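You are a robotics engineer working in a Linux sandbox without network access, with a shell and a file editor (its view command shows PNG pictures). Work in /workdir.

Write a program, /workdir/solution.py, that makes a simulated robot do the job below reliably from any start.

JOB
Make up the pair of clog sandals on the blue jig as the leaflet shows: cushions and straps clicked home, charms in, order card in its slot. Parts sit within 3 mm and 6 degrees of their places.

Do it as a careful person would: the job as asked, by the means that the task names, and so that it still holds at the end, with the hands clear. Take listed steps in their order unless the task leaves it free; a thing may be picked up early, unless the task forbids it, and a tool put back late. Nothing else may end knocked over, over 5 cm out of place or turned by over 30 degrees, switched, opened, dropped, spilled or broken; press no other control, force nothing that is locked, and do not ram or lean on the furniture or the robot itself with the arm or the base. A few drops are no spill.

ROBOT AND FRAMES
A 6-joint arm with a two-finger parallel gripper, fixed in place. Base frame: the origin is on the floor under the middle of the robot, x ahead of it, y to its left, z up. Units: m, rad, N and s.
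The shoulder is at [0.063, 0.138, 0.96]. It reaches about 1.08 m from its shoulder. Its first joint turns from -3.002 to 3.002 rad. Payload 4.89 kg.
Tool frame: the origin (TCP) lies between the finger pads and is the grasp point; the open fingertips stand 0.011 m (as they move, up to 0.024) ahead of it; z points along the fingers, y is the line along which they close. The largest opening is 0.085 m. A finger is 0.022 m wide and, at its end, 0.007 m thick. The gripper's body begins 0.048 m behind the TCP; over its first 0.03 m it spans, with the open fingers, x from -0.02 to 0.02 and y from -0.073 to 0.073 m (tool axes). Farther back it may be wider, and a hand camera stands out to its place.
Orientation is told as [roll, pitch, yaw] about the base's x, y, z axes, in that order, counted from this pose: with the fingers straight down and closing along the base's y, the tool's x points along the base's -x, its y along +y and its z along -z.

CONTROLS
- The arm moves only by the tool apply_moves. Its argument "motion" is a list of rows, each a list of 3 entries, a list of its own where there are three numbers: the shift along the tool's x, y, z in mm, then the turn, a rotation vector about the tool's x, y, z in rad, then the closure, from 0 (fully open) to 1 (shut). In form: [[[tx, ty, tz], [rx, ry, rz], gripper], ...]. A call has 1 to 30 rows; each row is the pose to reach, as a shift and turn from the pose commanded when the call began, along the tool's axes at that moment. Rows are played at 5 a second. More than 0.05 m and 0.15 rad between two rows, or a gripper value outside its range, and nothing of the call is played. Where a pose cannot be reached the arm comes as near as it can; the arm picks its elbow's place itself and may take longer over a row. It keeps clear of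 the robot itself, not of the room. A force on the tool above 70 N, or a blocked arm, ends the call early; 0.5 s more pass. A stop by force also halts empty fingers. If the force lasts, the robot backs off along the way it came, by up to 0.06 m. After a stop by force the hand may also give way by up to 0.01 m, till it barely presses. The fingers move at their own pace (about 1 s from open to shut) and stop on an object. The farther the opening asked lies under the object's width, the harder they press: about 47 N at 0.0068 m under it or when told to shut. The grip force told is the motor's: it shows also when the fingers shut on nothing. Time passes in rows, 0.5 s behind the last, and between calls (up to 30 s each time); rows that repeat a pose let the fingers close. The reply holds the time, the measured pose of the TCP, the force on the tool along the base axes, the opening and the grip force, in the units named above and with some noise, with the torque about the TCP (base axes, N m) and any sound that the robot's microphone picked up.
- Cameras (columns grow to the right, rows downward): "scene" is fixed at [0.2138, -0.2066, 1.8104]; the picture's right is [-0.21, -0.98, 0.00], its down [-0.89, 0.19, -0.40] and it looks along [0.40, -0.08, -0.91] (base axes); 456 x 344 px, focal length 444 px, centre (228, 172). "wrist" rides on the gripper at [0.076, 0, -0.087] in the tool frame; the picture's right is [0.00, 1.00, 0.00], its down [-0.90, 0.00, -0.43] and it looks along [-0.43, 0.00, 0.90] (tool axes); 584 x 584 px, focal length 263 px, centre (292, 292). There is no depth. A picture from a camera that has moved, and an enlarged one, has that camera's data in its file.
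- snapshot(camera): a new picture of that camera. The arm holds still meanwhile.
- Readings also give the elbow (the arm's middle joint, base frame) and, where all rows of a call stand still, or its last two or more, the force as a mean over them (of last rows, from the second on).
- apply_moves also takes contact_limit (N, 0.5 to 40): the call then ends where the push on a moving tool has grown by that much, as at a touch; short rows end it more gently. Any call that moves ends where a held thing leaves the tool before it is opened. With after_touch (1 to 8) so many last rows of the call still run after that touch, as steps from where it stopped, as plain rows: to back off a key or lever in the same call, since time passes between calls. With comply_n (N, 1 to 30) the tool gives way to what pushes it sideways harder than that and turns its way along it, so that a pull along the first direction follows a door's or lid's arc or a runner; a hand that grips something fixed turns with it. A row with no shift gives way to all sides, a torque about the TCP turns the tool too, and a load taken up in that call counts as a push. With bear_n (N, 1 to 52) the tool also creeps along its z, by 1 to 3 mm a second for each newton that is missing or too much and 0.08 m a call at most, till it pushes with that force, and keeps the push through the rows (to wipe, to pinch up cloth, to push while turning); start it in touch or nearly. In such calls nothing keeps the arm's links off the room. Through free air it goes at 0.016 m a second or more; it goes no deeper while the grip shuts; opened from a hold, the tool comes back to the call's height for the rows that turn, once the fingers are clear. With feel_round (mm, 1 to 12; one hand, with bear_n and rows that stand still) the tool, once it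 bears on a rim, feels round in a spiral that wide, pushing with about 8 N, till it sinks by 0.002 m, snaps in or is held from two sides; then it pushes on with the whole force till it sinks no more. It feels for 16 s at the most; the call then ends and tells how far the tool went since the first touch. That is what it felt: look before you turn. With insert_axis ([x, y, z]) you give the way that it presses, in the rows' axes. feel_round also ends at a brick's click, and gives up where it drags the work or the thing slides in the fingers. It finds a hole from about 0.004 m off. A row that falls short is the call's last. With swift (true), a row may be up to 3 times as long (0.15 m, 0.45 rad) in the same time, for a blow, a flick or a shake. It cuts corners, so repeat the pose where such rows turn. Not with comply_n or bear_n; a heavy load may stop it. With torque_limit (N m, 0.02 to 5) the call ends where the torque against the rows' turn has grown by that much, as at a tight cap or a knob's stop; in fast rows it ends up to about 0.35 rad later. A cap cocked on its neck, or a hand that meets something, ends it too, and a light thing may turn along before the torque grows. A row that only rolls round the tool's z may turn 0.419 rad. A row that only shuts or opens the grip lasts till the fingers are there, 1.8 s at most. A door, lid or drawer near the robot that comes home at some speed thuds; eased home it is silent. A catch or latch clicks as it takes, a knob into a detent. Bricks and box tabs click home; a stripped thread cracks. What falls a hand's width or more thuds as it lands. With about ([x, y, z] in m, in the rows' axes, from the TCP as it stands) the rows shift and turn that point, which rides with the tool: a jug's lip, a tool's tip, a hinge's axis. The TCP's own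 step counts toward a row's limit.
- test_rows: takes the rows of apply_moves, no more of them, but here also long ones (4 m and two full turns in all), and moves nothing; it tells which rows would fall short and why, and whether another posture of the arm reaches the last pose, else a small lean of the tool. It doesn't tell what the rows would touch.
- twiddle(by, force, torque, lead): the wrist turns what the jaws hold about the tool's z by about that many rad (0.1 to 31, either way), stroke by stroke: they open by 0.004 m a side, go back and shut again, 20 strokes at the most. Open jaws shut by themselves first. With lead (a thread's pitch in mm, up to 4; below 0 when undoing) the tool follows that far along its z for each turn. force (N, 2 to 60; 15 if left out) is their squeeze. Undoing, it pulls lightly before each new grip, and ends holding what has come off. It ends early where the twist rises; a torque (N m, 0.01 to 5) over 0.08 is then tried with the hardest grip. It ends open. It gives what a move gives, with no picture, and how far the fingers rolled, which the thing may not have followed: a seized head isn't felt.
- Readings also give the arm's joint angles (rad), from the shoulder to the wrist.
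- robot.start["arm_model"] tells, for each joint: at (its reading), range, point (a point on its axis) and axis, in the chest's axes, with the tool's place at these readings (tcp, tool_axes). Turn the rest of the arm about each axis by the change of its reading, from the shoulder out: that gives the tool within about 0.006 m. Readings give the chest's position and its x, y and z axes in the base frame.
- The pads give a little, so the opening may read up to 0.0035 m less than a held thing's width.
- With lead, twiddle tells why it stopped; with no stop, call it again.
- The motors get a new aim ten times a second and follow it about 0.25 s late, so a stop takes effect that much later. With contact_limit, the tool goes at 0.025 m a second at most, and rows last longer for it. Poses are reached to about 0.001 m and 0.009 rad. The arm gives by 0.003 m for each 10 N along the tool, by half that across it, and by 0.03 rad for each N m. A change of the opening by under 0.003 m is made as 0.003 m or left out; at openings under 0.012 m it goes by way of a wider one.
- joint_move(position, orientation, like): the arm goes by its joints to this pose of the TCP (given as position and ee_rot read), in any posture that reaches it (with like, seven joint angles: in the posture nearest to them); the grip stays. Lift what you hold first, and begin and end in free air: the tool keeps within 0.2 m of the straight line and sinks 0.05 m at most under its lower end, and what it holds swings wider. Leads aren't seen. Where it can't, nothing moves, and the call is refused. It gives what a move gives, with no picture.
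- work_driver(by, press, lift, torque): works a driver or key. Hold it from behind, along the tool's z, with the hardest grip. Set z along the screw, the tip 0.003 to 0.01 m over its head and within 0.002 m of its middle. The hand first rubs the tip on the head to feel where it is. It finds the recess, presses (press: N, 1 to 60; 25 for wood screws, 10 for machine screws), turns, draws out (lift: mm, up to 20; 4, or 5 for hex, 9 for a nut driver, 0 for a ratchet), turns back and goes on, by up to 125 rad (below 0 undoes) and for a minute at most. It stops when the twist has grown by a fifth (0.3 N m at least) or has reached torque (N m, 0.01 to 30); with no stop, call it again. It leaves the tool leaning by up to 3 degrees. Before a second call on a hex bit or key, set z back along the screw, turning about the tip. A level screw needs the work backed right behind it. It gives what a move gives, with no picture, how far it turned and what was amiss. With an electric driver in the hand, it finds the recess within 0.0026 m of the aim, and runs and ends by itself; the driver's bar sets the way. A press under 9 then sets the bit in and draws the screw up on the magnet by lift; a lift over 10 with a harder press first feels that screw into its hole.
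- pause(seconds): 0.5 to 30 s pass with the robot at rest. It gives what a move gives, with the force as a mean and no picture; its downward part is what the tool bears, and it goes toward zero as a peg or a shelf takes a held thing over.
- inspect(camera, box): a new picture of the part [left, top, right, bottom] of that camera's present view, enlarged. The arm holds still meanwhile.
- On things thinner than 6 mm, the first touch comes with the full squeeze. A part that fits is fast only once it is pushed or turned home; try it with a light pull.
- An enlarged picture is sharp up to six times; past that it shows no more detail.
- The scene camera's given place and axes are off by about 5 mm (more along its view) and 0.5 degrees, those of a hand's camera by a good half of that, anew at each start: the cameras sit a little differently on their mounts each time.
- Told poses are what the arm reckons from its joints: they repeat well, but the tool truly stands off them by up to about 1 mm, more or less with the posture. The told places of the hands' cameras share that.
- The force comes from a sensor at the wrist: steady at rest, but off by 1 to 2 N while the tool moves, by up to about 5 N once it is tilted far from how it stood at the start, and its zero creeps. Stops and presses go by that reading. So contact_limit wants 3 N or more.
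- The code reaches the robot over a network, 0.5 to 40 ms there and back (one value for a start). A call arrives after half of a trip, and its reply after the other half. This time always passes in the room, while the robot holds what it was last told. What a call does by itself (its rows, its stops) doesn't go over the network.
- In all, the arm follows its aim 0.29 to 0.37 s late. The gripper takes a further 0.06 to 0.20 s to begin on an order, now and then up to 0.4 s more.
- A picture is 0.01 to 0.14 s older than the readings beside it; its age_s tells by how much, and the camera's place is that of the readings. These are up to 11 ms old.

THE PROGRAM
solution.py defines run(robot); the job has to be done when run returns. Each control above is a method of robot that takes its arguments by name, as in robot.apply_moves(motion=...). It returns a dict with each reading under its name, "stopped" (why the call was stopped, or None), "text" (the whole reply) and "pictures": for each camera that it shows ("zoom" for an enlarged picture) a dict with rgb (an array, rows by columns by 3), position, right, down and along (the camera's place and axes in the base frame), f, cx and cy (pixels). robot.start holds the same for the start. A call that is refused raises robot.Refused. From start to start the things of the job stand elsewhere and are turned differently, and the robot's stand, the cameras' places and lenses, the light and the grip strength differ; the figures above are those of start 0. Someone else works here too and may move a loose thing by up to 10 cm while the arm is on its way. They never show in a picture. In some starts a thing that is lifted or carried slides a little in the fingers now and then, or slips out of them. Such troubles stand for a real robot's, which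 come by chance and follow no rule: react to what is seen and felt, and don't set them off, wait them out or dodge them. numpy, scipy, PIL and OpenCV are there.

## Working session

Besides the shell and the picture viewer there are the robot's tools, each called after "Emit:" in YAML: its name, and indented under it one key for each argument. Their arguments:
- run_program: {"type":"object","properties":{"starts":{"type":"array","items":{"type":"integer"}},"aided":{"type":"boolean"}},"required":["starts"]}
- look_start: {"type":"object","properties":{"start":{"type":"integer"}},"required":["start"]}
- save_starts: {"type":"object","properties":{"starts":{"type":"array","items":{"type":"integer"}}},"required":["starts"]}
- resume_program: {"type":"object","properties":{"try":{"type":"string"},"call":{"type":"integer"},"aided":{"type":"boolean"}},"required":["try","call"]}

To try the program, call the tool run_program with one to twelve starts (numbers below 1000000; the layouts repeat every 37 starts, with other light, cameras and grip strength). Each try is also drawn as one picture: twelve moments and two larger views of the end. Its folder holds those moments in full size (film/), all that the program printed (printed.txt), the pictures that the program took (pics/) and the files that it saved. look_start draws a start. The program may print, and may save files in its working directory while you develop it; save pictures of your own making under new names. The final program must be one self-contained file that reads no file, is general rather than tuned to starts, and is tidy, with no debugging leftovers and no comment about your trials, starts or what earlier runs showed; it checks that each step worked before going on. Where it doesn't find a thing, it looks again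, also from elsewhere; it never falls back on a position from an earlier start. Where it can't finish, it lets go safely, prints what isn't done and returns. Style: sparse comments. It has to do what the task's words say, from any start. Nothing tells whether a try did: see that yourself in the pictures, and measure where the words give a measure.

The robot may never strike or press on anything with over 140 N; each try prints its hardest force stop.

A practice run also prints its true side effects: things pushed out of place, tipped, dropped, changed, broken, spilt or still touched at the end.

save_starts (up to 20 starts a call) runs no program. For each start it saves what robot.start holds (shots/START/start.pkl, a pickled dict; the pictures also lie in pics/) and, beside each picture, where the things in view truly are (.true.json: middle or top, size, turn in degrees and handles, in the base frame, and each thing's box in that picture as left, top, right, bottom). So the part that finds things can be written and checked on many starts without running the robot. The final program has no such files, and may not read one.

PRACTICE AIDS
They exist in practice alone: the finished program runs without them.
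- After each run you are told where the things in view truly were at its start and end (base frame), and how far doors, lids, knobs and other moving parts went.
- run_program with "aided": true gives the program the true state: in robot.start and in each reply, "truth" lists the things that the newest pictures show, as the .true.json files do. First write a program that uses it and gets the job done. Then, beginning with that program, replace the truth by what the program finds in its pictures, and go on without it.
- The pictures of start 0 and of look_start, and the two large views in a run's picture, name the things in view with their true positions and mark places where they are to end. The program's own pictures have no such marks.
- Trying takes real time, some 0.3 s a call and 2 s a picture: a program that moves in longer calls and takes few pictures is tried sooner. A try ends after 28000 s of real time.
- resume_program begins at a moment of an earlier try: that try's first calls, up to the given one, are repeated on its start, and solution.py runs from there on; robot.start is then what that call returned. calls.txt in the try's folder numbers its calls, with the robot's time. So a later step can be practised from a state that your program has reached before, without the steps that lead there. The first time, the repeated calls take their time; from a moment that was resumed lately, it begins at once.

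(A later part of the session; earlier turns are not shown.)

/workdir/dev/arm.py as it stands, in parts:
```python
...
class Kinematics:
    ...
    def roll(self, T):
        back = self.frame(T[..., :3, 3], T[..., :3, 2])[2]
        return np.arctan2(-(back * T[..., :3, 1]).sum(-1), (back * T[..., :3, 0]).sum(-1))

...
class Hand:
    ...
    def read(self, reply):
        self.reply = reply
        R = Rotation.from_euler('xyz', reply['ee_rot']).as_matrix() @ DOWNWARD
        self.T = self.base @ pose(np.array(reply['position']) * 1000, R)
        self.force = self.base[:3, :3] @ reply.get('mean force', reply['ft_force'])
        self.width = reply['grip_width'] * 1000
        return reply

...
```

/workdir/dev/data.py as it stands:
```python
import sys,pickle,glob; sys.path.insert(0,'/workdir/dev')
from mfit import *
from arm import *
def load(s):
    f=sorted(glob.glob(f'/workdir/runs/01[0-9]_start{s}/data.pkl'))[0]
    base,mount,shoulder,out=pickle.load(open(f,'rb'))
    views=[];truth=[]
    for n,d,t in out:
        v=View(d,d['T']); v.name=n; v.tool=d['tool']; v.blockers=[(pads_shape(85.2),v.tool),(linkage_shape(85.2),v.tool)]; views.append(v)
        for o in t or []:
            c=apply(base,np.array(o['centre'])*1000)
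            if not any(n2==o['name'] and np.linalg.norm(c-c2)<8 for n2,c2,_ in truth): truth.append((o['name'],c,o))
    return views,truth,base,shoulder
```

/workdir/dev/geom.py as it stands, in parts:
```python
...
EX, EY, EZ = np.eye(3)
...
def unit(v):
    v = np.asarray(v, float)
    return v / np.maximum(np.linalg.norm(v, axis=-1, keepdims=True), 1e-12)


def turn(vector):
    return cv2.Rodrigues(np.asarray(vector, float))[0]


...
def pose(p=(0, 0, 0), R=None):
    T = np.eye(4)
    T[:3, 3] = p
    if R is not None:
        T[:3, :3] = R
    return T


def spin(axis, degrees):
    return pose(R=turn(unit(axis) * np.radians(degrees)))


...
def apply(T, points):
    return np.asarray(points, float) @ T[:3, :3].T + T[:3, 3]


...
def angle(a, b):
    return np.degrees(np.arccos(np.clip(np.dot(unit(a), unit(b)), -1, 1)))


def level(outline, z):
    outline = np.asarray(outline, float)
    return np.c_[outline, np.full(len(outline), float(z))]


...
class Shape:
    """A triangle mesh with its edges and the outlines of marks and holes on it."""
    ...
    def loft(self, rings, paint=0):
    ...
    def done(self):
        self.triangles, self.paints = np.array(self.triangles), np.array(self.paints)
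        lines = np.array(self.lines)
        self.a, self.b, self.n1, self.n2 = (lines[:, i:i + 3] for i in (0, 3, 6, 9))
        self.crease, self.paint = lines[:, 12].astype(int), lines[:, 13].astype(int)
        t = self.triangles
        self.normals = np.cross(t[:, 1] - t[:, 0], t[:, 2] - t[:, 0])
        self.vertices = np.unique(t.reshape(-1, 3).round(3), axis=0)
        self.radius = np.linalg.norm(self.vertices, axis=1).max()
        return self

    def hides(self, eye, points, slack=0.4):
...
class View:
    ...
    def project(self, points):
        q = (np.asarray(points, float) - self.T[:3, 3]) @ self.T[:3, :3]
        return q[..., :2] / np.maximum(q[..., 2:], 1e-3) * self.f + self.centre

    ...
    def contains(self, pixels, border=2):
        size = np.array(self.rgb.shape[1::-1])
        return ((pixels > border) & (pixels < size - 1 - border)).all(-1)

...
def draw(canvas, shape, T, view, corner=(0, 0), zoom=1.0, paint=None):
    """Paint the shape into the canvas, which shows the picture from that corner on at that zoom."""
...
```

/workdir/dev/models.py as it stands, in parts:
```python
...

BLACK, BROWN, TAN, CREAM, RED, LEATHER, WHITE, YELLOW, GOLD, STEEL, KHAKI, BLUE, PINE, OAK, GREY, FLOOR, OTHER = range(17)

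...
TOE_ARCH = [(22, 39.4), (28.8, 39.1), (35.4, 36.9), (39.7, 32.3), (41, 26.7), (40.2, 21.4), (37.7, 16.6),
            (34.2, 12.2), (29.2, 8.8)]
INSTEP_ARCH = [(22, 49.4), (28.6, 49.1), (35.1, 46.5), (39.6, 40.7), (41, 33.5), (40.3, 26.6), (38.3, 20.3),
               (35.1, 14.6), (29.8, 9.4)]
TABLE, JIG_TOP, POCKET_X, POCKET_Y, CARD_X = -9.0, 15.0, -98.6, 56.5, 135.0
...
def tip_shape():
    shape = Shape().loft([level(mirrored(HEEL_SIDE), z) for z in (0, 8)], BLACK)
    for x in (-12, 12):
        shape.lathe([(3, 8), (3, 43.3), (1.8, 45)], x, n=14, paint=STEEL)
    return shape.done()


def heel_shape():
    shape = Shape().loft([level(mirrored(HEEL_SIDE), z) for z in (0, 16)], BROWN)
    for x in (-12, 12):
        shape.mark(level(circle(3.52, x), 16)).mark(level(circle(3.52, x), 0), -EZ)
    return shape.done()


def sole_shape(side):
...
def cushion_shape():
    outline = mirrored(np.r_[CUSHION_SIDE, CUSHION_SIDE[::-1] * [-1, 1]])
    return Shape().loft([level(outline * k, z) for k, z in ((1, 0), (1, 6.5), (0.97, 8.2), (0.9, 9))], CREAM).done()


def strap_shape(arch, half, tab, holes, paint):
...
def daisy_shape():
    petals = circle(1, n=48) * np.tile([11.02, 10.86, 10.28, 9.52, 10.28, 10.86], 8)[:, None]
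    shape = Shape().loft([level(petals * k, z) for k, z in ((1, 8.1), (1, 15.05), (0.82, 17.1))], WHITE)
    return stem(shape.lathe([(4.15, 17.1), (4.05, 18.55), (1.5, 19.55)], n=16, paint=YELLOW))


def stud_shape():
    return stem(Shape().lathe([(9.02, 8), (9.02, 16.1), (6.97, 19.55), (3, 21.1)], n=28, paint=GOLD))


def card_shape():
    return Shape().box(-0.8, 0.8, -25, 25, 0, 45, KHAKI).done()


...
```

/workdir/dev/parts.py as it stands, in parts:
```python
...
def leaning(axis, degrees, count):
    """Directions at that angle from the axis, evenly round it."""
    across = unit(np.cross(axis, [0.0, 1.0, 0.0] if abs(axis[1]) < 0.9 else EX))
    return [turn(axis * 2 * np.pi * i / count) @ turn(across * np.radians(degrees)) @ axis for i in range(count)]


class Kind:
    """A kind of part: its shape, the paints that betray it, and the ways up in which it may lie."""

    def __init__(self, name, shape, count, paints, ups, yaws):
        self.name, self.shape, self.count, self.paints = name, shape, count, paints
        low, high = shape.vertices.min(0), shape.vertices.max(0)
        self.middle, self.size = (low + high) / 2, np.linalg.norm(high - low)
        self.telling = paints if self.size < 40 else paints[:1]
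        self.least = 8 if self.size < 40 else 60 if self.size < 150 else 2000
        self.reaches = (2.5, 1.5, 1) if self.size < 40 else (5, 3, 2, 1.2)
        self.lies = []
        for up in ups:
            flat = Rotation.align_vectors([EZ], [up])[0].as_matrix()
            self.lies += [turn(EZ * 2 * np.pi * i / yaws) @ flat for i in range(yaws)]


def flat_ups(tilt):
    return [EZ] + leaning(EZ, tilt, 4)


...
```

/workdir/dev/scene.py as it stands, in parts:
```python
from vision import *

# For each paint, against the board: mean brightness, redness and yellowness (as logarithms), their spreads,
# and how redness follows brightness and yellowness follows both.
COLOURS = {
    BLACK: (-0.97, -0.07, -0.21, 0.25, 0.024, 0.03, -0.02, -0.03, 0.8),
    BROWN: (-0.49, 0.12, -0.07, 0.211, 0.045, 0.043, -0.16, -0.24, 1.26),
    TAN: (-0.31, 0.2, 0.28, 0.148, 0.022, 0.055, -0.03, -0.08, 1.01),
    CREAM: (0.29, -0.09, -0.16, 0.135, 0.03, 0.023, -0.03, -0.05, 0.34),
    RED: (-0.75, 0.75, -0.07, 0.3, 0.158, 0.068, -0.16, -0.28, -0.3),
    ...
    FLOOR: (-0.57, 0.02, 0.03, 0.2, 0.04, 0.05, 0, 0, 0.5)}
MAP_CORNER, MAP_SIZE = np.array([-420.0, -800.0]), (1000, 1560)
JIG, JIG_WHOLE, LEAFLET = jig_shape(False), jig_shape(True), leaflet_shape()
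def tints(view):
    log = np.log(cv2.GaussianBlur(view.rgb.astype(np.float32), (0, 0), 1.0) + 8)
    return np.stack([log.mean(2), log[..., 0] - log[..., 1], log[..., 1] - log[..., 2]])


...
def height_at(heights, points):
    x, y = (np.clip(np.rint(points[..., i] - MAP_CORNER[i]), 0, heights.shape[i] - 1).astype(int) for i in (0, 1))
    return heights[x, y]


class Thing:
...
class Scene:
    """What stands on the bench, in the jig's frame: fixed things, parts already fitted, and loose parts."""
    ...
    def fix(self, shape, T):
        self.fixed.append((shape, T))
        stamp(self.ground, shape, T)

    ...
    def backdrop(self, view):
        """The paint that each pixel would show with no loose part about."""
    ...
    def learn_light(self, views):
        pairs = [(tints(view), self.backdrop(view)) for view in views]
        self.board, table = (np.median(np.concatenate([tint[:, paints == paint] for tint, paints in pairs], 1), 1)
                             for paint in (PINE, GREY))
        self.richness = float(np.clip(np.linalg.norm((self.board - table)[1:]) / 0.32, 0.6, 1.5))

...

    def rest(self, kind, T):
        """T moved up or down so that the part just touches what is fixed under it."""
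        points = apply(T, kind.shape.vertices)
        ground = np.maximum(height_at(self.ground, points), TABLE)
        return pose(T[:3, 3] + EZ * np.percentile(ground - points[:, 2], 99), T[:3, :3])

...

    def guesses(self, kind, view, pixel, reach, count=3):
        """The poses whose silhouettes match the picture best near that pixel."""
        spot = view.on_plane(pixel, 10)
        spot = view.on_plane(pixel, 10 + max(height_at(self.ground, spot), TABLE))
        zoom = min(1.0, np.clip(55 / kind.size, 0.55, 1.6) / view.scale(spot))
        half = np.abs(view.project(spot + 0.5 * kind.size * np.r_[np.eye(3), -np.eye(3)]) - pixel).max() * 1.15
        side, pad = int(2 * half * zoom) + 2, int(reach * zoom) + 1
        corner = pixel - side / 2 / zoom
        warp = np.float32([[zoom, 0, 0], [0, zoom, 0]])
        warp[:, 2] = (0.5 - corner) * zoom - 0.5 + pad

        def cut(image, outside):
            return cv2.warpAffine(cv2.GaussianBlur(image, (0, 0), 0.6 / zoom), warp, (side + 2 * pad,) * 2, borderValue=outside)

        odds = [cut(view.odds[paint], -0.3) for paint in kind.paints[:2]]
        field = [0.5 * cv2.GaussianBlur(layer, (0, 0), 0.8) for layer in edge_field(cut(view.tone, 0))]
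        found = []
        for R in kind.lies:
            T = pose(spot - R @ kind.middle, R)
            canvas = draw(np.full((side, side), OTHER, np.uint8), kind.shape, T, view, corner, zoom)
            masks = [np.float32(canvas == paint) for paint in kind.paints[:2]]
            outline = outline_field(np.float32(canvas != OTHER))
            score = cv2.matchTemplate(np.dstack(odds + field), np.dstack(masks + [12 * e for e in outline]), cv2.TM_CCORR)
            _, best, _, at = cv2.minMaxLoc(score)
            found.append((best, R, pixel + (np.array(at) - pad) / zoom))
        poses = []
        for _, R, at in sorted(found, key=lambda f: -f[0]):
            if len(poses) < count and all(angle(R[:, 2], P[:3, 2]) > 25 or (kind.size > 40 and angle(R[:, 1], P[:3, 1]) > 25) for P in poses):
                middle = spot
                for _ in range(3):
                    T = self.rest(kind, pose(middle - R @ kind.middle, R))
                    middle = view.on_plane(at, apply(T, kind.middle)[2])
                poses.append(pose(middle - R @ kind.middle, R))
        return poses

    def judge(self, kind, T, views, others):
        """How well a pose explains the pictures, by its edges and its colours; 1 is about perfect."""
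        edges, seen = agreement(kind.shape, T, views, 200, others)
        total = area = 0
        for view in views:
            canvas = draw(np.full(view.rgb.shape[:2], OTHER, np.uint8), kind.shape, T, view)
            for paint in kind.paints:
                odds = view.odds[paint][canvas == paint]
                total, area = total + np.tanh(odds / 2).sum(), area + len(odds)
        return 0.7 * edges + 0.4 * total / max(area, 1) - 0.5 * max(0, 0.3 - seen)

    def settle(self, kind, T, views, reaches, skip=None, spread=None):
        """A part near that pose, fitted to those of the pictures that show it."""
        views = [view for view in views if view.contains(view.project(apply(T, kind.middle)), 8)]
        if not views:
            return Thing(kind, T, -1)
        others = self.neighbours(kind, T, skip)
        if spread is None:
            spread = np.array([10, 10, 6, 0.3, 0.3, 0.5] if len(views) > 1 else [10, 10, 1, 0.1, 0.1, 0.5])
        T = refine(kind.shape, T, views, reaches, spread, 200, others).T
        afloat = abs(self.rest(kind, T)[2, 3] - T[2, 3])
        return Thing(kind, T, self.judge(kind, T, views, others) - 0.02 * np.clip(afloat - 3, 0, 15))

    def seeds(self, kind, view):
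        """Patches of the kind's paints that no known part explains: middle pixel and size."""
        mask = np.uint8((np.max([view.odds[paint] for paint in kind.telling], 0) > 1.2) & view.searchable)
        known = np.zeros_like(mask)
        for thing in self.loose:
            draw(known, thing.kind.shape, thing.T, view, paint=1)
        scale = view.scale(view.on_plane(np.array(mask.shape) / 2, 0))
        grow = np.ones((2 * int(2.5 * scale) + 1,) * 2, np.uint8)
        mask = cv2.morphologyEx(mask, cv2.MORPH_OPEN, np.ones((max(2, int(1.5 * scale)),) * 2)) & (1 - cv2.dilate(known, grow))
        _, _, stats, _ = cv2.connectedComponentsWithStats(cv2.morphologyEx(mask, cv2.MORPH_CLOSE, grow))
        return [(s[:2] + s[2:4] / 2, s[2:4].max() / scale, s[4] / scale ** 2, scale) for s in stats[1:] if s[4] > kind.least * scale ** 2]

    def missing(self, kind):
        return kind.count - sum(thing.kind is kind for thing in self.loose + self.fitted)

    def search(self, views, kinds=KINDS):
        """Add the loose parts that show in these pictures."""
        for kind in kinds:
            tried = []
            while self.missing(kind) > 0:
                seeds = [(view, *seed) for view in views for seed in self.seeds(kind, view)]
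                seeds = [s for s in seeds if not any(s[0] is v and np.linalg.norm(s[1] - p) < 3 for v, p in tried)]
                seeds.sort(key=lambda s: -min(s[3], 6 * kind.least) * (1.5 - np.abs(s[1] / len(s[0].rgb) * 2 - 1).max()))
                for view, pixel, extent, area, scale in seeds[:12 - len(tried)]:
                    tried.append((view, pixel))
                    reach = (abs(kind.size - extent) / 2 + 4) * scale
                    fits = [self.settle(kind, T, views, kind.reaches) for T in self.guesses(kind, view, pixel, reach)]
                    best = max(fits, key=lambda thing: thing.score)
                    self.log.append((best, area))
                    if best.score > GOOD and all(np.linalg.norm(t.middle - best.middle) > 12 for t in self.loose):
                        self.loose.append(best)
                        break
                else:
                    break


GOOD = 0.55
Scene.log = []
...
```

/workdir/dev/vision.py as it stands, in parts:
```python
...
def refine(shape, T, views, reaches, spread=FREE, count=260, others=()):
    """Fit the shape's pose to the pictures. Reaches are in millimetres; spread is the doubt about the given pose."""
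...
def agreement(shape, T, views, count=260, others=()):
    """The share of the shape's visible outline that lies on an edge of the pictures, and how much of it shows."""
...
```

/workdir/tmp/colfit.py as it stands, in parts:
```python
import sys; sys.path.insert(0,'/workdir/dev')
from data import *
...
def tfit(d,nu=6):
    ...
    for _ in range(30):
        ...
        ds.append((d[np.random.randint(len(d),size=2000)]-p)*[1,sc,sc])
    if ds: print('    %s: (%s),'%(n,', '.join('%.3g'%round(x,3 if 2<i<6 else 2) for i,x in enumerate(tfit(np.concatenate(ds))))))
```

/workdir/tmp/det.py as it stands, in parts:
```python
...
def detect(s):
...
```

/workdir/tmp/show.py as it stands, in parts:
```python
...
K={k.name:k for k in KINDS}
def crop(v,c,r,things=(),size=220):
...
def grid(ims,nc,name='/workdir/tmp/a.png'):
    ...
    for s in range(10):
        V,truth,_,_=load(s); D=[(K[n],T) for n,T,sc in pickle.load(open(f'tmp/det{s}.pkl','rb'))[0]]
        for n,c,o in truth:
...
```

View /workdir/tmp/a.png

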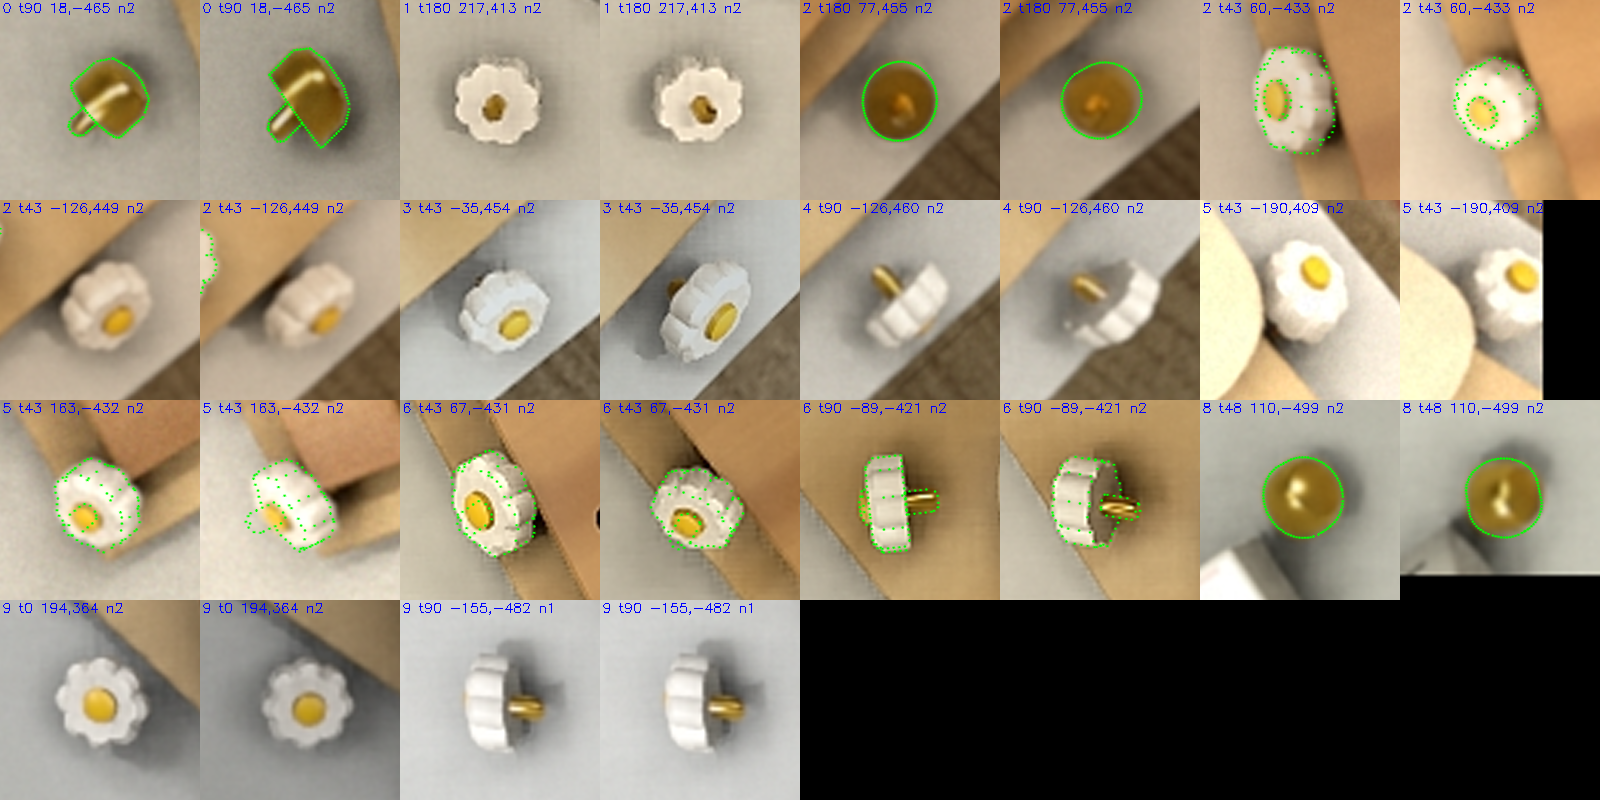

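```bash
cd /workdir; python3 - <<'E'
s=open('dev/geom.py').read()
s=s.replace('''        self.radius = np.linalg.norm(self.vertices, axis=1).max()
        return self
''','''        volumes = np.linalg.det(t)
        self.centroid = volumes @ t.sum(1) / (4 * volumes.sum())
        return self

    def dust(self, step):
        """Points all over the surface, about that far apart, the corners among them."""
        points = [self.vertices]
        for t in self.triangles:
            n = int(np.linalg.norm(t - np.roll(t, 1, 0), axis=1).max() / step * 1.5) + 1
            points.append(np.array([(i, j, n - i - j) for i in range(n + 1) for j in range(n + 1 - i)]) / n @ t)
        points = np.concatenate(points)
        return points[np.unique(np.rint(points / step), axis=0, return_index=True)[1]]
''')
open('dev/geom.py','w').write(s)

s=open('dev/parts.py').read()
a=s.index('class Kind'); b=s.index('def flat_ups')
s=s[:a]+'''def tipped(R, up):
    """R turned the shortest way so that its own direction `up` points up."""
    axis = np.cross(R @ up, EZ)
    return turn(unit(axis if np.linalg.norm(axis) > 1e-6 else EX) * np.radians(angle(R @ up, EZ))) @ R


class Kind:
    """A kind of part: its shape, the paints that betray it, and the ways up in which it can lie on a flat top."""

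    def __init__(self, name, shape, count, paints, ups, lean=0):
        self.name, self.shape, self.count, self.paints, self.ups = name, shape, count, paints, unit(ups)
        low, high = shape.vertices.min(0), shape.vertices.max(0)
        self.middle, self.size = (low + high) / 2, np.linalg.norm(high - low)
        self.small, self.large = self.size < 40, self.size > 150
        self.dust = shape.dust(2 if self.small else 6 if self.large else 3)
        self.telling = paints if self.small else paints[:1]
        self.least = 8 if self.small else 2000 if self.large else 60
        self.reaches = (2.5, 1.5, 1) if self.small else (12, 8, 5, 3, 2, 1.2) if self.large else (5, 3, 2, 1.2)
        yaws = 12 if self.small else 90 if self.large else 30
        ups = list(self.ups) + (leaning(self.ups[0], lean, 4) if lean else [])
        self.lies = [turn(EZ * 2 * np.pi * i / yaws) @ tipped(np.eye(3), up) for up in ups for i in range(yaws)]

    def stances(self, R):
        """The ways of lying on a flat top that come near this orientation."""
        ups = self.ups
        if self.small:
            ups = ups @ turn(-EZ * np.arctan2(R[2, 1], R[2, 0]))
        elif self.name.endswith('strap'):
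            ups = np.r_[ups, [-EX]]
        return [tipped(R, up) for up in ups if angle(R @ up, EZ) < 38]


def charm_ups(*tilts):
    return [turn(EY * np.radians(tilt)) @ EZ for tilt in tilts]


TIP = Kind('heel tip', tip_shape(), 2, (BLACK, STEEL), [EZ, -EX, (0, 1, -0.65), (0, -1, -0.65)], 15)
HEEL = Kind('heel', heel_shape(), 2, (BROWN,), [EZ, -EX, EY], 15)
LEFT_SOLE = Kind('left sole', sole_shape(1), 1, (TAN,), [EZ])
RIGHT_SOLE = Kind('right sole', sole_shape(-1), 1, (TAN,), [EZ])
CUSHION = Kind('cushion', cushion_shape(), 2, (CREAM,), [EZ], 20)
TOE_STRAP = Kind('toe strap', strap_shape(TOE_ARCH, 15, 9.7, (-13.5, 13.5), RED), 2, (RED, BLACK), [EX, EZ, -EZ], 18)
INSTEP_STRAP = Kind('instep strap', strap_shape(INSTEP_ARCH, 12, 7.65, (0,), LEATHER), 2, (LEATHER, BLACK), [EX, EZ, -EZ], 18)
DAISY = Kind('daisy', daisy_shape(), 4, (WHITE, YELLOW, GOLD), charm_ups(0, 43, 90, 160, 180))
STUD = Kind('stud', stud_shape(), 2, (GOLD,), charm_ups(0, 48, 90, 160, 180))
CARD = Kind('order card', card_shape(), 1, (KHAKI,), [EX])
KINDS = [LEFT_SOLE, RIGHT_SOLE, TOE_STRAP, TIP, CUSHION, HEEL, INSTEP_STRAP, DAISY, STUD, CARD]
'''
open('dev/parts.py','w').write(s)

s=open('dev/scene.py').read()
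s=s.replace("from vision import *\n","from vision import *\nfrom scipy.optimize import linprog\n")
a=s.index('    def rest(self'); b=s.index('    def guesses')
s=s[:a]+'''    def gaps(self, kind, T):
        """The part's surface points and their heights over what is fixed under them."""
        points = apply(T, kind.dust)
        under = np.min([height_at(self.ground, points + d) for d in (EX, -EX, EY, -EY)], 0)
        return points, points[:, 2] - np.maximum(under, TABLE)

    def rest(self, kind, T):
        return pose(T[:3, 3] - EZ * self.gaps(kind, T)[1].min(), T[:3, :3])

    def lay(self, kind, T):
        """Where the part comes to rest from T under its own weight."""
        for _ in range(5):
            points, gaps = self.gaps(kind, T)
            centre = apply(T, kind.shape.centroid)
            arms = points - centre
            near = gaps < gaps.min() + 0.12 * kind.size
            rows = np.c_[np.ones(len(arms)), arms[:, 1], -arms[:, 0]][near]
            dz, rx, ry = linprog([1, 0, 0], -rows, gaps[near], bounds=[(None, None), (-0.1, 0.1), (-0.1, 0.1)]).x
            T = pose(centre + dz * EZ, turn([rx, ry, 0])) @ pose(-centre) @ T
            if np.hypot(rx, ry) < 0.01:
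                break
        return T

    def neighbours(self, kind, T):
        middle = apply(T, kind.middle)
        return [(thing.kind.shape, thing.T) for thing in self.loose + self.fitted
                if np.linalg.norm(thing.middle - middle) < (thing.kind.size + kind.size) / 2 + 15]

'''+s[b:]
s=s.replace('''        odds = [cut(view.odds[paint], -0.3) for paint in kind.paints[:2]]
''','''        odds = [cut(view.odds[kind.paints[0]], -0.3), cut(np.max([view.odds[paint] for paint in kind.paints[1:] or kind.paints], 0), -0.3)]
''')
s=s.replace("masks = [np.float32(canvas == paint) for paint in kind.paints[:2]]","masks = [np.float32(canvas == kind.paints[0]), np.float32(np.isin(canvas, kind.paints[1:]))]")
s=s.replace("(kind.size > 40 and angle","(not kind.small and angle")
a=s.index('    def judge'); b=s.index('    def seeds')
s=s[:a]+'''    def judge(self, kind, T, views, others):
        """How well a pose explains the pictures, by its edges and its colours; 1 is about perfect."""
        edges, seen = agreement(kind.shape, T, views, 200, self.fixed[2:7] + others)
        colour = []
        for view in views:
            scale = view.scale(T[:3, 3])
            pixels = view.project(apply(T, kind.shape.vertices))
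            low = np.maximum(pixels.min(0) - 8 * scale, 0).astype(int)
            high = np.minimum(pixels.max(0) + 8 * scale, view.rgb.shape[1::-1]).astype(int)
            window = np.s_[low[1]:high[1], low[0]:high[0]]
            canvas = np.full(np.maximum(high - low, 0)[::-1], FLOOR, np.uint8)
            if canvas.size == 0:
                continue
            for shape, To in others:
                draw(canvas, shape, To, view, low, paint=OTHER)
            draw(canvas, kind.shape, T, view, low)
            away = cv2.distanceTransform(np.uint8(canvas >= FLOOR), cv2.DIST_L2, 3)
            ring = (canvas == FLOOR) & (away > max(1.5, 0.7 * scale)) & (away < 7 * scale)
            total = area = 0
            for paint in kind.paints:
                signs, weight = np.tanh(view.odds[paint][window] / 2), 4 if kind is DAISY and paint != WHITE else 1
                total, area = total + weight * signs[canvas == paint].sum(), area + weight * (canvas == paint).sum()
            total -= (np.max([view.odds[paint][window][ring] for paint in kind.telling], 0) > 1.5).sum()
            colour.append(total / max(area, 1))
        return 0.7 * edges + 0.4 * np.mean(colour or [0]) - 0.5 * max(0, 0.3 - seen)

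    def settle(self, kind, T, views, reaches=None):
        """A part near that pose, fitted to those of the pictures that show it; one at rest is preferred."""
        views = [view for view in views if view.contains(view.project(apply(T, kind.middle)), 8)]
        if not views:
            return Thing(kind, T, -1)
        others, reaches = self.neighbours(kind, T), reaches or kind.reaches

        def fit(T, reaches, height, tilt):
            spread = np.array([10, 10, height, tilt, tilt, 0.5])
            return refine(kind.shape, T, views, reaches, spread, 200, self.fixed[2:7] + others).T

        free = fit(T, reaches, *((6, 0.3) if len(views) > 1 else (1, 0.1)))
        afloat = np.clip(abs(self.gaps(kind, free)[1].min()) - 3, 0, 15) * (kind is not CARD)
        found = [Thing(kind, free, self.judge(kind, free, views, others) - 0.04 - 0.02 * afloat)]
        if found[0].score < 0.25:
            return found[0]
        middle, tried = apply(free, kind.middle), []
        for R in kind.stances(free[:3, :3]) + [free[:3, :3]] * (not kind.small):
            T = self.lay(kind, pose(middle - R @ kind.middle, R))
            if all(angle(T[2, :3], P[2, :3]) > 2 for P in tried):
                tried.append(T)
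                T = fit(self.lay(kind, fit(T, reaches[-3:-1], 0.05, 0.003)), reaches[-1:], 0.2, 0.005)
                found.append(Thing(kind, T, self.judge(kind, T, views, others)))
        return max(found, key=lambda thing: thing.score)

    def identify(self, kind, view, pixel, reach, views):
        poses = self.guesses(kind, view, pixel, reach, 4 if kind.small else 3)
        if kind is DAISY:
            poses += [T @ spin(EZ, 22.5) for T in poses]
        return max((self.settle(kind, T, views) for T in poses), key=lambda thing: thing.score)

'''+s[b:]
a=s.index('    def search'); b=s.index('GOOD =')
s=s[:a]+'''    def admit(self, thing):
        points = thing.points()
        for other in self.loose:
            near = np.linalg.norm(other.middle - thing.middle) < 0.3 * (thing.kind.size + other.kind.size)
            if near and (other.kind.small == thing.kind.small) and np.linalg.norm(other.middle - thing.middle) < 12 + 8 * (not thing.kind.small):
                return False
        self.loose.append(thing)
        return True

    def search(self, views, kinds=KINDS):
        """Add the loose parts that show in these pictures."""
        doubtful = []
        for kind in kinds:
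            tried = []
            if kind is CARD and self.missing(CARD):
                doubtful.append(self.settle(CARD, pose([147, -200, 3]), views))
                if doubtful[-1].score > SURE:
                    self.admit(doubtful.pop())
            while self.missing(kind) > 0:
                seeds = [(view, *seed) for view in views for seed in self.seeds(kind, view)]
                seeds = [s for s in seeds if not any(s[0] is v and np.linalg.norm(s[1] - p) < 3 for v, p in tried)]
                seeds.sort(key=lambda s: -min(s[3], 6 * kind.least) * (1.5 - np.abs(s[1] / len(s[0].rgb) * 2 - 1).max()))
                for view, pixel, extent, area, scale in seeds[:14 - len(tried)]:
                    tried.append((view, pixel))
                    best = self.identify(kind, view, pixel, (abs(kind.size - extent) / 2 + 4) * scale, views)
                    self.log.append((best, area))
                    if best.score > SURE and self.admit(best):
                        break
                    doubtful.append(best)
                else:
                    break
        for thing in sorted(doubtful, key=lambda thing: -thing.score):
            if thing.score > LIKELY and self.missing(thing.kind) > 0:
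                self.admit(thing)


'''+s[b:]
s=s.replace("GOOD = 0.55","SURE, LIKELY = 0.68, 0.42")
open('dev/scene.py','w').write(s)
E
cat > tmp/alldet.sh <<'E'
export OMP_NUM_THREADS=1 OPENBLAS_NUM_THREADS=1; cd /workdir; (python3 tmp/det.py 0 1 2 3 4 > tmp/o1 2>&1 & python3 tmp/det.py 5 6 7 8 9 > tmp/o2 2>&1; wait); cat tmp/o1 tmp/o2
E
sh tmp/alldet.sh
```

```text
0 leaf [243.  22.] -6.0 t 0.9 19.1 missing []
    left 0.91*, righ 0.94*, toe  0.83*, toe  0.88*, heel 0.89*, heel 0.94*, cush 0.77!d4,t19/0, cush 0.78*, heel 0.95*, heel 0.96*, inst 0.78, inst 0.74, dais 0.87*, dais 0.74*, dais 0.79*, dais 0.79*, stud 0.76*, stud 0.87*, orde 0.97*
    rej left 0.58 27
1 leaf [191. -61.] 1.0 t 1.0 24.4 missing []
    left 0.94*, righ 0.94*, toe  0.88*, toe  0.84, heel 0.96*, heel 0.95*, cush 0.84!d2,t19/0, cush 0.80!d2,t33/20, heel 0.97*, heel 0.96*, inst 0.81, inst 0.87, dais 0.86*, dais 0.81*, dais 0.75*, stud 0.93*, stud 0.89*, orde 0.91*, dais 0.53*
    rej left 0.30 32
2 leaf [231. -21.] -4.0 t 0.7 27.2 missing []
    left 0.92*, righ 0.94*, toe  0.81*, toe  0.82*, heel 0.93*, heel 0.92*, cush 0.79!d3,t19/0, cush 0.77!d3,t19/0, heel 0.95*, heel 0.93*, inst 0.72, inst 0.78, dais 0.83*, dais 0.84*, stud 0.90*, stud 0.74!d3,t13/180, orde 0.97*, dais 0.61*, dais 0.53*
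    rej dais 0.83 32
3 leaf [226. -30.] -4.0 t 0.8 25.4 missing []
    left 0.93*, righ 0.95*, toe  0.87, toe  0.92*, heel 0.96*, heel 0.92*, cush 0.83!d4,t18/0, cush 0.78*, heel 0.97*, heel 0.96*, inst 0.91, inst 0.84, dais 0.89*, dais 0.81*, dais 0.84*, stud 0.87*, stud 0.88*, orde 0.94*, dais 0.44*
    rej dais 0.44, dais 0.43 32
4 leaf [221.   9.] -6.0 t 0.8 21.0 missing [('daisy', 1)]
    left 0.93*, righ 0.95*, toe  0.82*, toe  0.80, heel 0.92*, heel 0.90*, cush 0.82!d3,t31/16, cush 0.76!d3,t21/0, heel 0.90*, heel 0.95*, inst 0.85, inst 0.82, dais 0.80*, dais 0.75*, dais 0.77*, stud 0.87!d0,t9/0, stud 0.84*, orde 0.84*
    rej dais 0.40 29
5 leaf [221. -20.] 3.0 t 0.9 21.1 missing []
    left 0.92*, righ 0.92*, toe  0.94, toe  0.82*, heel 0.86*, heel 0.93*, cush 0.74!d4,t28/21, cush 0.86!d2,t17/0, heel 0.94*, heel 0.95*, inst 0.81, inst 0.82, dais 0.74*, stud 0.85*, stud 0.88*, orde 0.87*, dais 0.66*, dais 0.61*, dais 0.51*
    rej dais 0.58 34
6 leaf [225.  50.] 4.0 t 1.0 25.4 missing [('daisy', 1)]
    left 0.93*, righ 0.94*, toe  0.86*, toe  0.82, heel 0.95*, heel 0.96*, cush 0.82*, heel 0.95*, heel 0.93*, inst 0.87, inst 0.82, dais 0.71*, dais 0.82*, dais 0.70*, stud 0.89*, stud 0.88*, orde 0.87*, cush 0.65*
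    rej left 0.56, cush 0.62, dais 0.67 37
7 leaf [237.   1.] -4.0 t 0.8 24.1 missing []
    left 0.91*, righ 0.95*, toe  0.86*, toe  0.91, heel 0.87*, heel 0.94*, cush 0.81!d4,t18/0, cush 0.72*, heel 0.95*, heel 0.94*, inst 0.74, inst 0.79, dais 0.80*, dais 0.72*, dais 0.86*, stud 0.92*, stud 0.90*, orde 0.99*, dais 0.67*
    rej left 0.32, heel 0.31, dais 0.67 33
8 leaf [247.  -0.] 4.0 t 0.8 19.3 missing []
    left 0.92*, righ 0.93*, toe  0.80*, toe  0.83, heel 0.94*, heel 0.95*, cush 0.81!d2,t17/0, cush 0.83!d3,t33/17, heel 0.97*, heel 0.94*, inst 0.75, inst 0.83, dais 0.72*, dais 0.82*, dais 0.76*, dais 0.79*, stud 0.80*, stud 0.94*, orde 0.83*
    rej left 0.56 27
9 leaf [201. -61.] 1.0 t 0.8 24.2 missing [('daisy', 1)]
    left 0.94*, righ 0.96*, toe  0.94*, toe  0.78*, heel 0.89*, heel 0.92*, cush 0.74!d4,t17/0, cush 0.76!d3,t20/0, heel 0.92*, heel 0.93*, inst 0.75, inst 0.76, dais 0.80*, dais 0.80*, stud 0.92*, stud 0.83*, orde 1.00*, dais 0.61*
    rej left 0.39, dais 0.61, dais 0.36, stud 0.31 33
```

```bash
cd /workdir; cat > tmp/cu.py <<'E'
import sys; sys.path.insert(0,'/workdir/tmp')
from show import *
ims=[]
for s in (0,2,3,9):
    V,truth,_,_=load(s)
    for n,c,o in truth:
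        if 'cushion' in n and o['tilt']==0:
            vs=sorted([v for v in V[:9] if v.contains(v.project(c),10)],key=lambda v:-np.linalg.norm(v.project(c)-292))[:2]
            T=refine(CUSHION.shape,pose([c[0],c[1],0])@spin(EZ,o['yaw']+45),vs,(2,1),np.array([3,3,.01,1e-4,1e-4,.1])).T
            for v in vs: ims.append(crop(v,c,38,[(CUSHION,T)],300))
S=pickle.load(open('runs/006_start0/shots.pkl','rb'))
ims=ims[:12]+[cv2.resize(S[i][1]['rgb'],(300,300)) for i in range(26,30)]
grid(ims,4)
E
python3 tmp/cu.py
```

```text
(no output)
```

View /workdir/tmp/a.png

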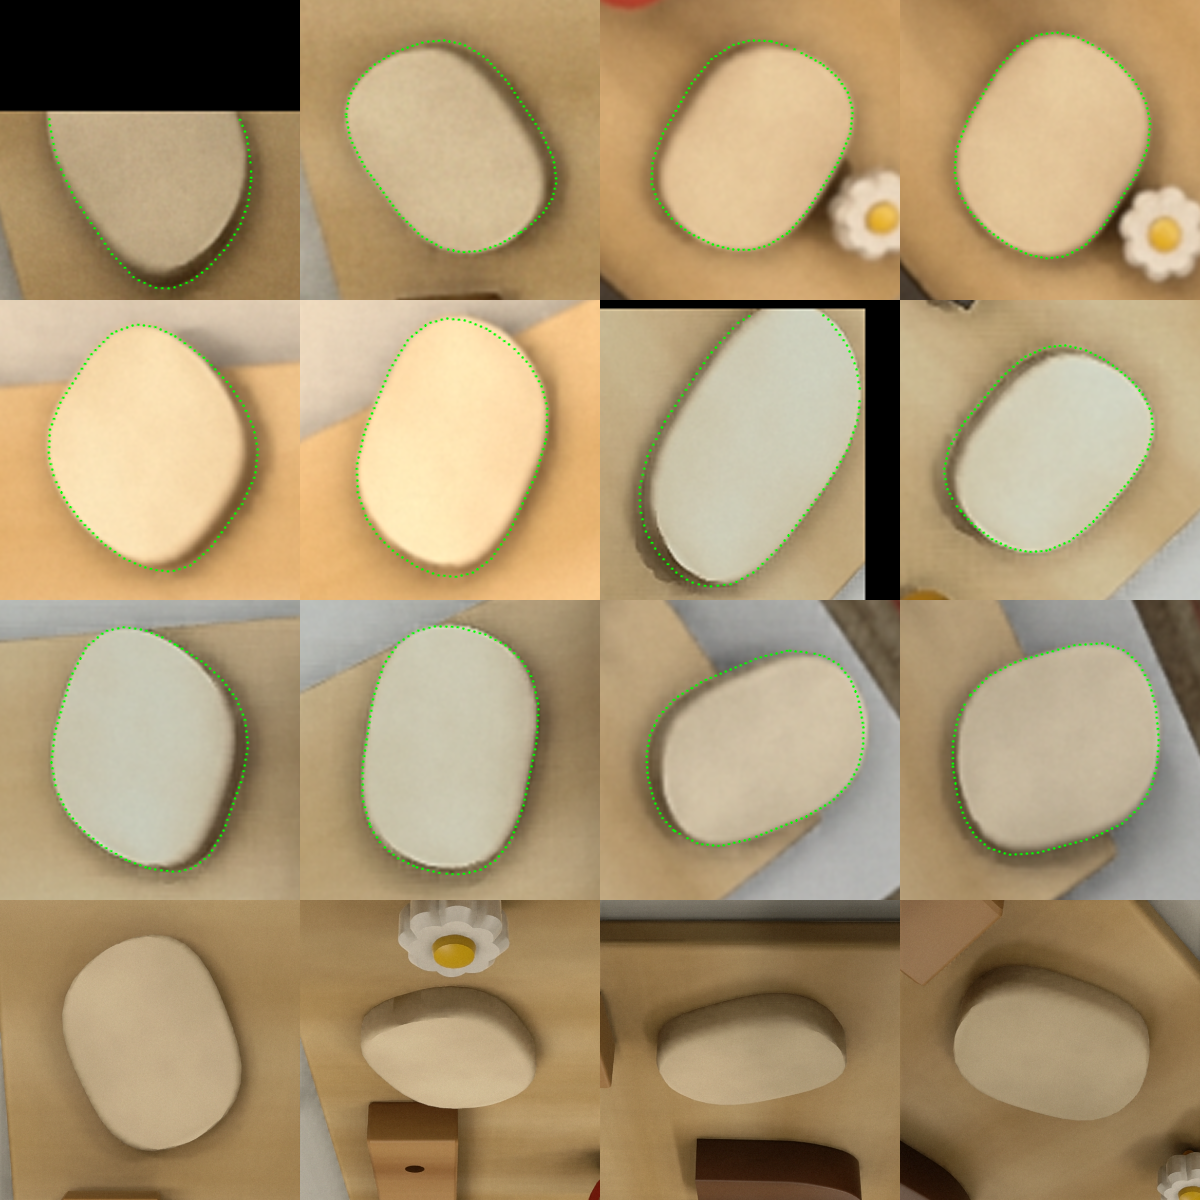

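```bash
cd /workdir; python3 - <<'E'
s=open('dev/models.py').read()
s=s.replace("""    return Shape().loft([level(outline * k, z) for k, z in ((1, 0), (1, 6.5), (0.97, 8.2), (0.9, 9))], CREAM).done()""",
"""    shape = Shape().loft([level(outline, z) for z in (0, 7.3)], SHADE)
    return shape.loft([level(outline * k, z) for k, z in ((0.995, 7.3), (0.96, 8.4), (0.9, 9))], CREAM).done()""")
s=s.replace("KHAKI, BLUE, PINE, OAK, GREY, FLOOR, OTHER = range(17)","KHAKI, SHADE, BLUE, PINE, OAK, GREY, FLOOR, OTHER = range(18)")
open('dev/models.py','w').write(s)
s=open('dev/scene.py').read()
s=s.replace("    BLUE: (","    SHADE: (-0.3, 0, 0, 0.3, 0.04, 0.06, -0.1, -0.2, 1),\n    BLUE: (")
open('dev/scene.py','w').write(s)
E
cat > tmp/relabel.py <<'E'
import sys; sys.path.insert(0,'/workdir/tmp')
from show import *
from colfit import tfit
names='BLACK BROWN TAN CREAM RED LEATHER WHITE YELLOW GOLD STEEL KHAKI SHADE BLUE PINE OAK GREY FLOOR'.split()
D={}
for s in range(10):
    V=load(s)[0][:9]; things,L=pickle.load(open(f'tmp/det{s}.pkl','rb')); S=Scene(); S.fix(LEAFLET,L); S.learn_light(V)
    for v in V:
        lab=S.backdrop(v); t=(tints(v)-S.board[:,None,None])/np.float32([1,S.richness,S.richness])[:,None,None]
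        known=np.isin(lab,(PINE,GREY,BLUE)); usual=np.array([COLOURS.get(p,[0])[0] for p in range(OTHER+1)])
        if known.mean()>.2: t[0]-=.7*np.percentile(t[0][known]-usual[lab[known]],60)
        for n,T,sc in sorted(things,key=lambda f:-np.linalg.norm(f[1][:3,3]-v.T[:3,3])):
            draw(lab,K[n].shape,T,v,paint=None if sc>.6 and (n!='cushion' or T[2,2]>.99) else OTHER)
        for sh,T in v.blockers: draw(lab,sh,T,v,paint=OTHER)
        for k in range(17):
            m=cv2.erode(np.uint8(lab==k),np.ones((3,3) if k<BLUE else (7,7)))>0
            D.setdefault((s,k),[]).append(t[:,m].T)
out='COLOURS = {\n'
for k,n in enumerate(names):
    ds=[np.concatenate(D[s,k]) for s in range(10)]; ds=[d[np.random.randint(len(d),size=2000)] for d in ds if len(d)>10]
    out+='    %s: (%s),\n'%(n,', '.join('%g'%(round(x,3 if 2<i<6 else 2)+0) for i,x in enumerate(tfit(np.concatenate(ds)))))
out=out[:-2]+'}\n'; print(out)
s=open('dev/scene.py').read(); a=s.index('COLOURS = {'); b=s.index('MAP_CORNER, MAP_SIZE'); open('dev/scene.py','w').write(s[:a]+out+s[b:])
E
sh tmp/alldet.sh >/dev/null; python3 tmp/relabel.py; sh tmp/alldet.sh | grep -v rej
```

```text
COLOURS = {
    BLACK: (-0.98, -0.07, -0.21, 0.185, 0.03, 0.032, -0.04, -0.06, 0.96),
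    BROWN: (-0.51, 0.12, -0.06, 0.224, 0.044, 0.044, -0.19, -0.27, 1.27),
    TAN: (-0.31, 0.19, 0.27, 0.138, 0.022, 0.053, -0.02, -0.08, 1),
    CREAM: (0.29, -0.09, -0.16, 0.109, 0.024, 0.021, -0.01, -0.02, 0.27),
    RED: (-0.71, 0.67, -0.02, 0.345, 0.155, 0.077, -0.17, -0.29, -0.21),
    LEATHER: (-0.92, 0.29, 0.23, 0.379, 0.069, 0.088, -0.2, -0.23, 1.38),
    WHITE: (0.33, -0.14, -0.26, 0.164, 0.021, 0.024, -0.07, -0.1, 0.8),
    YELLOW: (0, 0, 0.52, 0.151, 0.027, 0.157, -0.1, -1.07, 4.38),
    GOLD: (-0.41, 0.07, 0.57, 0.384, 0.051, 0.151, -0.24, -0.82, 1.98),
    STEEL: (-0.7, -0.02, -0.09, 0.667, 0.053, 0.051, -0.06, -0.06, 1.98),
    KHAKI: (-0.18, -0.02, 0.09, 0.264, 0.046, 0.05, -0.24, -0.23, 0.25),
    SHADE: (-0.34, 0, -0.01, 0.302, 0.025, 0.031, -0.15, -0.27, 0.99),
    BLUE: (-0.36, -0.22, -0.44, 0.138, 0.023, 0.024, 0.04, 0.06, 0.57),
    PINE: (0.01, -0.01, -0.01, 0.162, 0.018, 0.028, -0.07, -0.11, 0.89),
    OAK: (-0.14, 0.08, 0.04, 0.204, 0.026, 0.048, -0.16, -0.29, 1.45),
    GREY: (0.26, -0.16, -0.28, 0.124, 0.013, 0.019, -0.01, -0.02, 0.01),
    FLOOR: (-0.5, -0.01, -0.03, 0.174, 0.025, 0.034, -0.06, -0.11, 0.88)}

0 leaf [243.  22.] -6.0 t 0.7 20.4 missing []
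    left 0.92*, righ 0.94*, toe  0.86*, toe  0.89*, heel 0.89*, heel 0.95*, cush 0.83*, cush 0.86*, heel 0.96*, heel 0.96*, inst 0.83, inst 0.82, dais 0.86*, dais 0.74*, dais 0.77*, dais 0.78*, stud 0.75*, stud 0.86*, orde 0.89*
1 leaf [191. -61.] 1.0 t 0.8 19.2 missing []
    left 0.94*, righ 0.94*, toe  0.88*, toe  0.87, heel 0.97*, heel 0.96*, cush 0.80*, cush 0.86*, heel 0.97*, heel 0.96*, inst 0.85, inst 0.92, dais 0.85*, dais 0.79*, dais 0.77*, stud 0.93*, stud 0.89*, orde 0.91*, dais 0.63*
2 leaf [231. -21.] -4.0 t 0.6 22.4 missing []
    left 0.92*, righ 0.94*, toe  0.84*, toe  0.86*, heel 0.94*, heel 0.93*, cush 0.84*, cush 0.78*, heel 0.95*, heel 0.93*, inst 0.78, inst 0.85, dais 0.82*, dais 0.82*, stud 0.88*, stud 0.74!d3,t10/180, orde 0.94*, dais 0.60*, dais 0.55*
3 leaf [226. -30.] -4.0 t 0.6 20.4 missing []
    left 0.93*, righ 0.95*, toe  0.90, toe  0.92*, heel 0.96*, heel 0.93*, cush 0.84*, cush 0.81*, heel 0.97*, heel 0.97*, inst 0.92, inst 0.89, dais 0.88*, dais 0.80*, dais 0.82*, stud 0.87*, stud 0.87*, orde 0.91*, dais 0.50*
4 leaf [221.   9.] -6.0 t 0.7 16.9 missing []
    left 0.93*, righ 0.95*, toe  0.85*, toe  0.83, heel 0.93*, heel 0.91*, cush 0.78*, cush 0.74*, heel 0.91*, heel 0.95*, inst 0.91, inst 0.89, dais 0.79*, dais 0.74*, dais 0.76*, stud 0.87!d0,t9/0, stud 0.83*, orde 0.85*, dais 0.49*
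5 leaf [221. -20.] 3.0 t 0.8 18.8 missing [('daisy', 1)]
    left 0.93*, righ 0.92*, toe  0.94, toe  0.86*, heel 0.87*, heel 0.94*, cush 0.81*, cush 0.81*, heel 0.95*, heel 0.95*, inst 0.88, inst 0.87, stud 0.85*, stud 0.88*, orde 0.88*, dais 0.66*, dais 0.58*, dais 0.52*
6 leaf [225.  50.] 4.0 t 0.9 18.4 missing [('daisy', 1)]
    left 0.93*, righ 0.94*, toe  0.89*, toe  0.85, heel 0.96*, heel 0.97*, cush 0.84*, cush 0.87*, heel 0.96*, heel 0.94*, inst 0.92, inst 0.88, dais 0.72*, dais 0.81*, dais 0.68*, stud 0.89*, stud 0.88*, orde 0.89*
7 leaf [237.   1.] -4.0 t 0.6 17.4 missing []
    left 0.91*, righ 0.95*, toe  0.88*, toe  0.91, heel 0.88*, heel 0.95*, cush 0.80*, cush 0.79*, heel 0.94*, heel 0.94*, inst 0.83, inst 0.84, dais 0.79*, dais 0.75*, dais 0.71*, dais 0.85*, stud 0.92*, stud 0.90*, orde 0.93*
8 leaf [247.  -0.] 4.0 t 0.6 17.8 missing []
    left 0.92*, righ 0.93*, toe  0.81*, toe  0.86, heel 0.95*, heel 0.95*, cush 0.84*, cush 0.81*, heel 0.97*, heel 0.94*, inst 0.84, inst 0.89, dais 0.73*, dais 0.81*, dais 0.77*, dais 0.78*, stud 0.80*, stud 0.95*, orde 0.83*
9 leaf [201. -61.] 1.0 t 0.6 19.0 missing []
    left 0.94*, righ 0.96*, toe  0.94*, toe  0.81*, heel 0.90*, heel 0.93*, cush 0.78*, cush 0.80*, heel 0.92*, heel 0.93*, inst 0.77, inst 0.84, dais 0.79*, dais 0.81*, dais 0.68*, stud 0.92*, stud 0.83*, orde 0.93*, dais 0.46*
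```

```bash
cd /workdir; cat > tmp/miss.py <<'E'
import sys; sys.path.insert(0,'/workdir/tmp')
from show import *
from det import detect
ims=[]
for s in map(int,sys.argv[1:]):
    S,V=detect(s); truth=load(s)[1]
    print([(t.kind.name,t.middle.round(),round(t.score,2),round(a)) for t,a in S.log if t.kind is DAISY])
    for n,c,o in truth:
        if 'charm' in n and min(np.linalg.norm(t.middle-c) for t in S.loose)>5:
            print(s,n,c.round(),o['tilt'])
            for v in V:
                if v.contains(v.project(c),0):
                    ims.append(crop(v,c,30,[],200)); r=v.rgb; v.rgb=np.uint8(np.dstack([v.odds[p] for p in(YELLOW,GOLD,WHITE)])*42+127); ims.append(crop(v,c,30,[],200)); v.rgb=r
if ims: grid(ims,6)
E
python3 tmp/miss.py 5 6
```

```text
5 leaf [221. -20.] 3.0 t 0.8 18.9 missing [('daisy', 1)]
    left 0.93*, righ 0.92*, toe  0.94, toe  0.86*, heel 0.87*, heel 0.94*, cush 0.81*, cush 0.81*, heel 0.95*, heel 0.95*, inst 0.88, inst 0.87, stud 0.85*, stud 0.88*, orde 0.88*, dais 0.66*, dais 0.58*, dais 0.52*
    rej  33
[('daisy', array([-121.,  441.,   10.]), np.float64(-0.02), 119), ('daisy', array([ 147., -187.,   23.]), np.float64(0.01), 185), ('daisy', array([35., 62., 26.]), np.float64(0.03), 299), ('daisy', array([-142., -270.,   10.]), np.float64(0.12), 367), ('daisy', array([ 43., -55.,  25.]), np.float64(0.12), 492), ('daisy', array([125., 441.,   6.]), np.float64(-0.12), 98), ('daisy', array([ 189., -241.,    3.]), np.float64(-0.12), 104), ('daisy', array([ 53., 471.,   4.]), np.float64(-0.07), 125), ('daisy', array([-159.,  441.,    3.]), np.float64(0.13), 189), ('daisy', array([ -7., 379.,  12.]), np.float64(0.17), 272), ('daisy', array([ 163., -432.,    8.]), np.float64(0.66), 442), ('daisy', array([179., 404.,  10.]), np.float64(0.58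), 235), ('daisy', array([  16., -441.,   10.]), np.float64(-0.14), 69), ('daisy', array([-190.,  408.,   -1.]), np.float64(0.52), 333)]
5 daisy charm [-168. -367.   11.] 0
6 leaf [225.  50.] 4.0 t 0.8 19.2 missing [('daisy', 1)]
    left 0.93*, righ 0.94*, toe  0.89*, toe  0.85, heel 0.96*, heel 0.97*, cush 0.84*, cush 0.87*, heel 0.96*, heel 0.94*, inst 0.92, inst 0.88, dais 0.72*, dais 0.81*, dais 0.68*, stud 0.89*, stud 0.88*, orde 0.89*
    rej left 0.57 31
[('daisy', array([ -90., -422.,   11.]), np.float64(0.72), 303), ('daisy', array([108., 369.,  10.]), np.float64(0.81), 442), ('daisy', array([  68., -432.,    8.]), np.float64(0.68), 443), ('daisy', array([ 145., -186.,   25.]), np.float64(0.04), 141), ('daisy', array([35., 61., 25.]), np.float64(0.07), 287), ('daisy', array([ 43., -55.,  24.]), np.float64(0.09), 509), ('daisy', array([ 181., -191.,    1.]), np.float64(-0.06), 48), ('daisy', array([ 179., -276.,   13.]), np.float64(0.11), 434), ('daisy', array([ 72., 312.,  11.]), np.float64(0.15), 449), ('daisy', array([ 72., 311.,  12.]), np.float64(0.16), 352), ('daisy', array([ 181., -388.,    3.]), np.float64(-0.12), 69), ('daisy', array([-160.,  463.,   -0.]), np.float64(-0.08), 37), ('daisy', array([ 179., -274.,   12.]), np.float64(0.11), 397), ('daisy', array([-33., 442.,   2.]), np.float64(-0.08), 33)]
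6 daisy charm [-192.  157.    2.] 0
```

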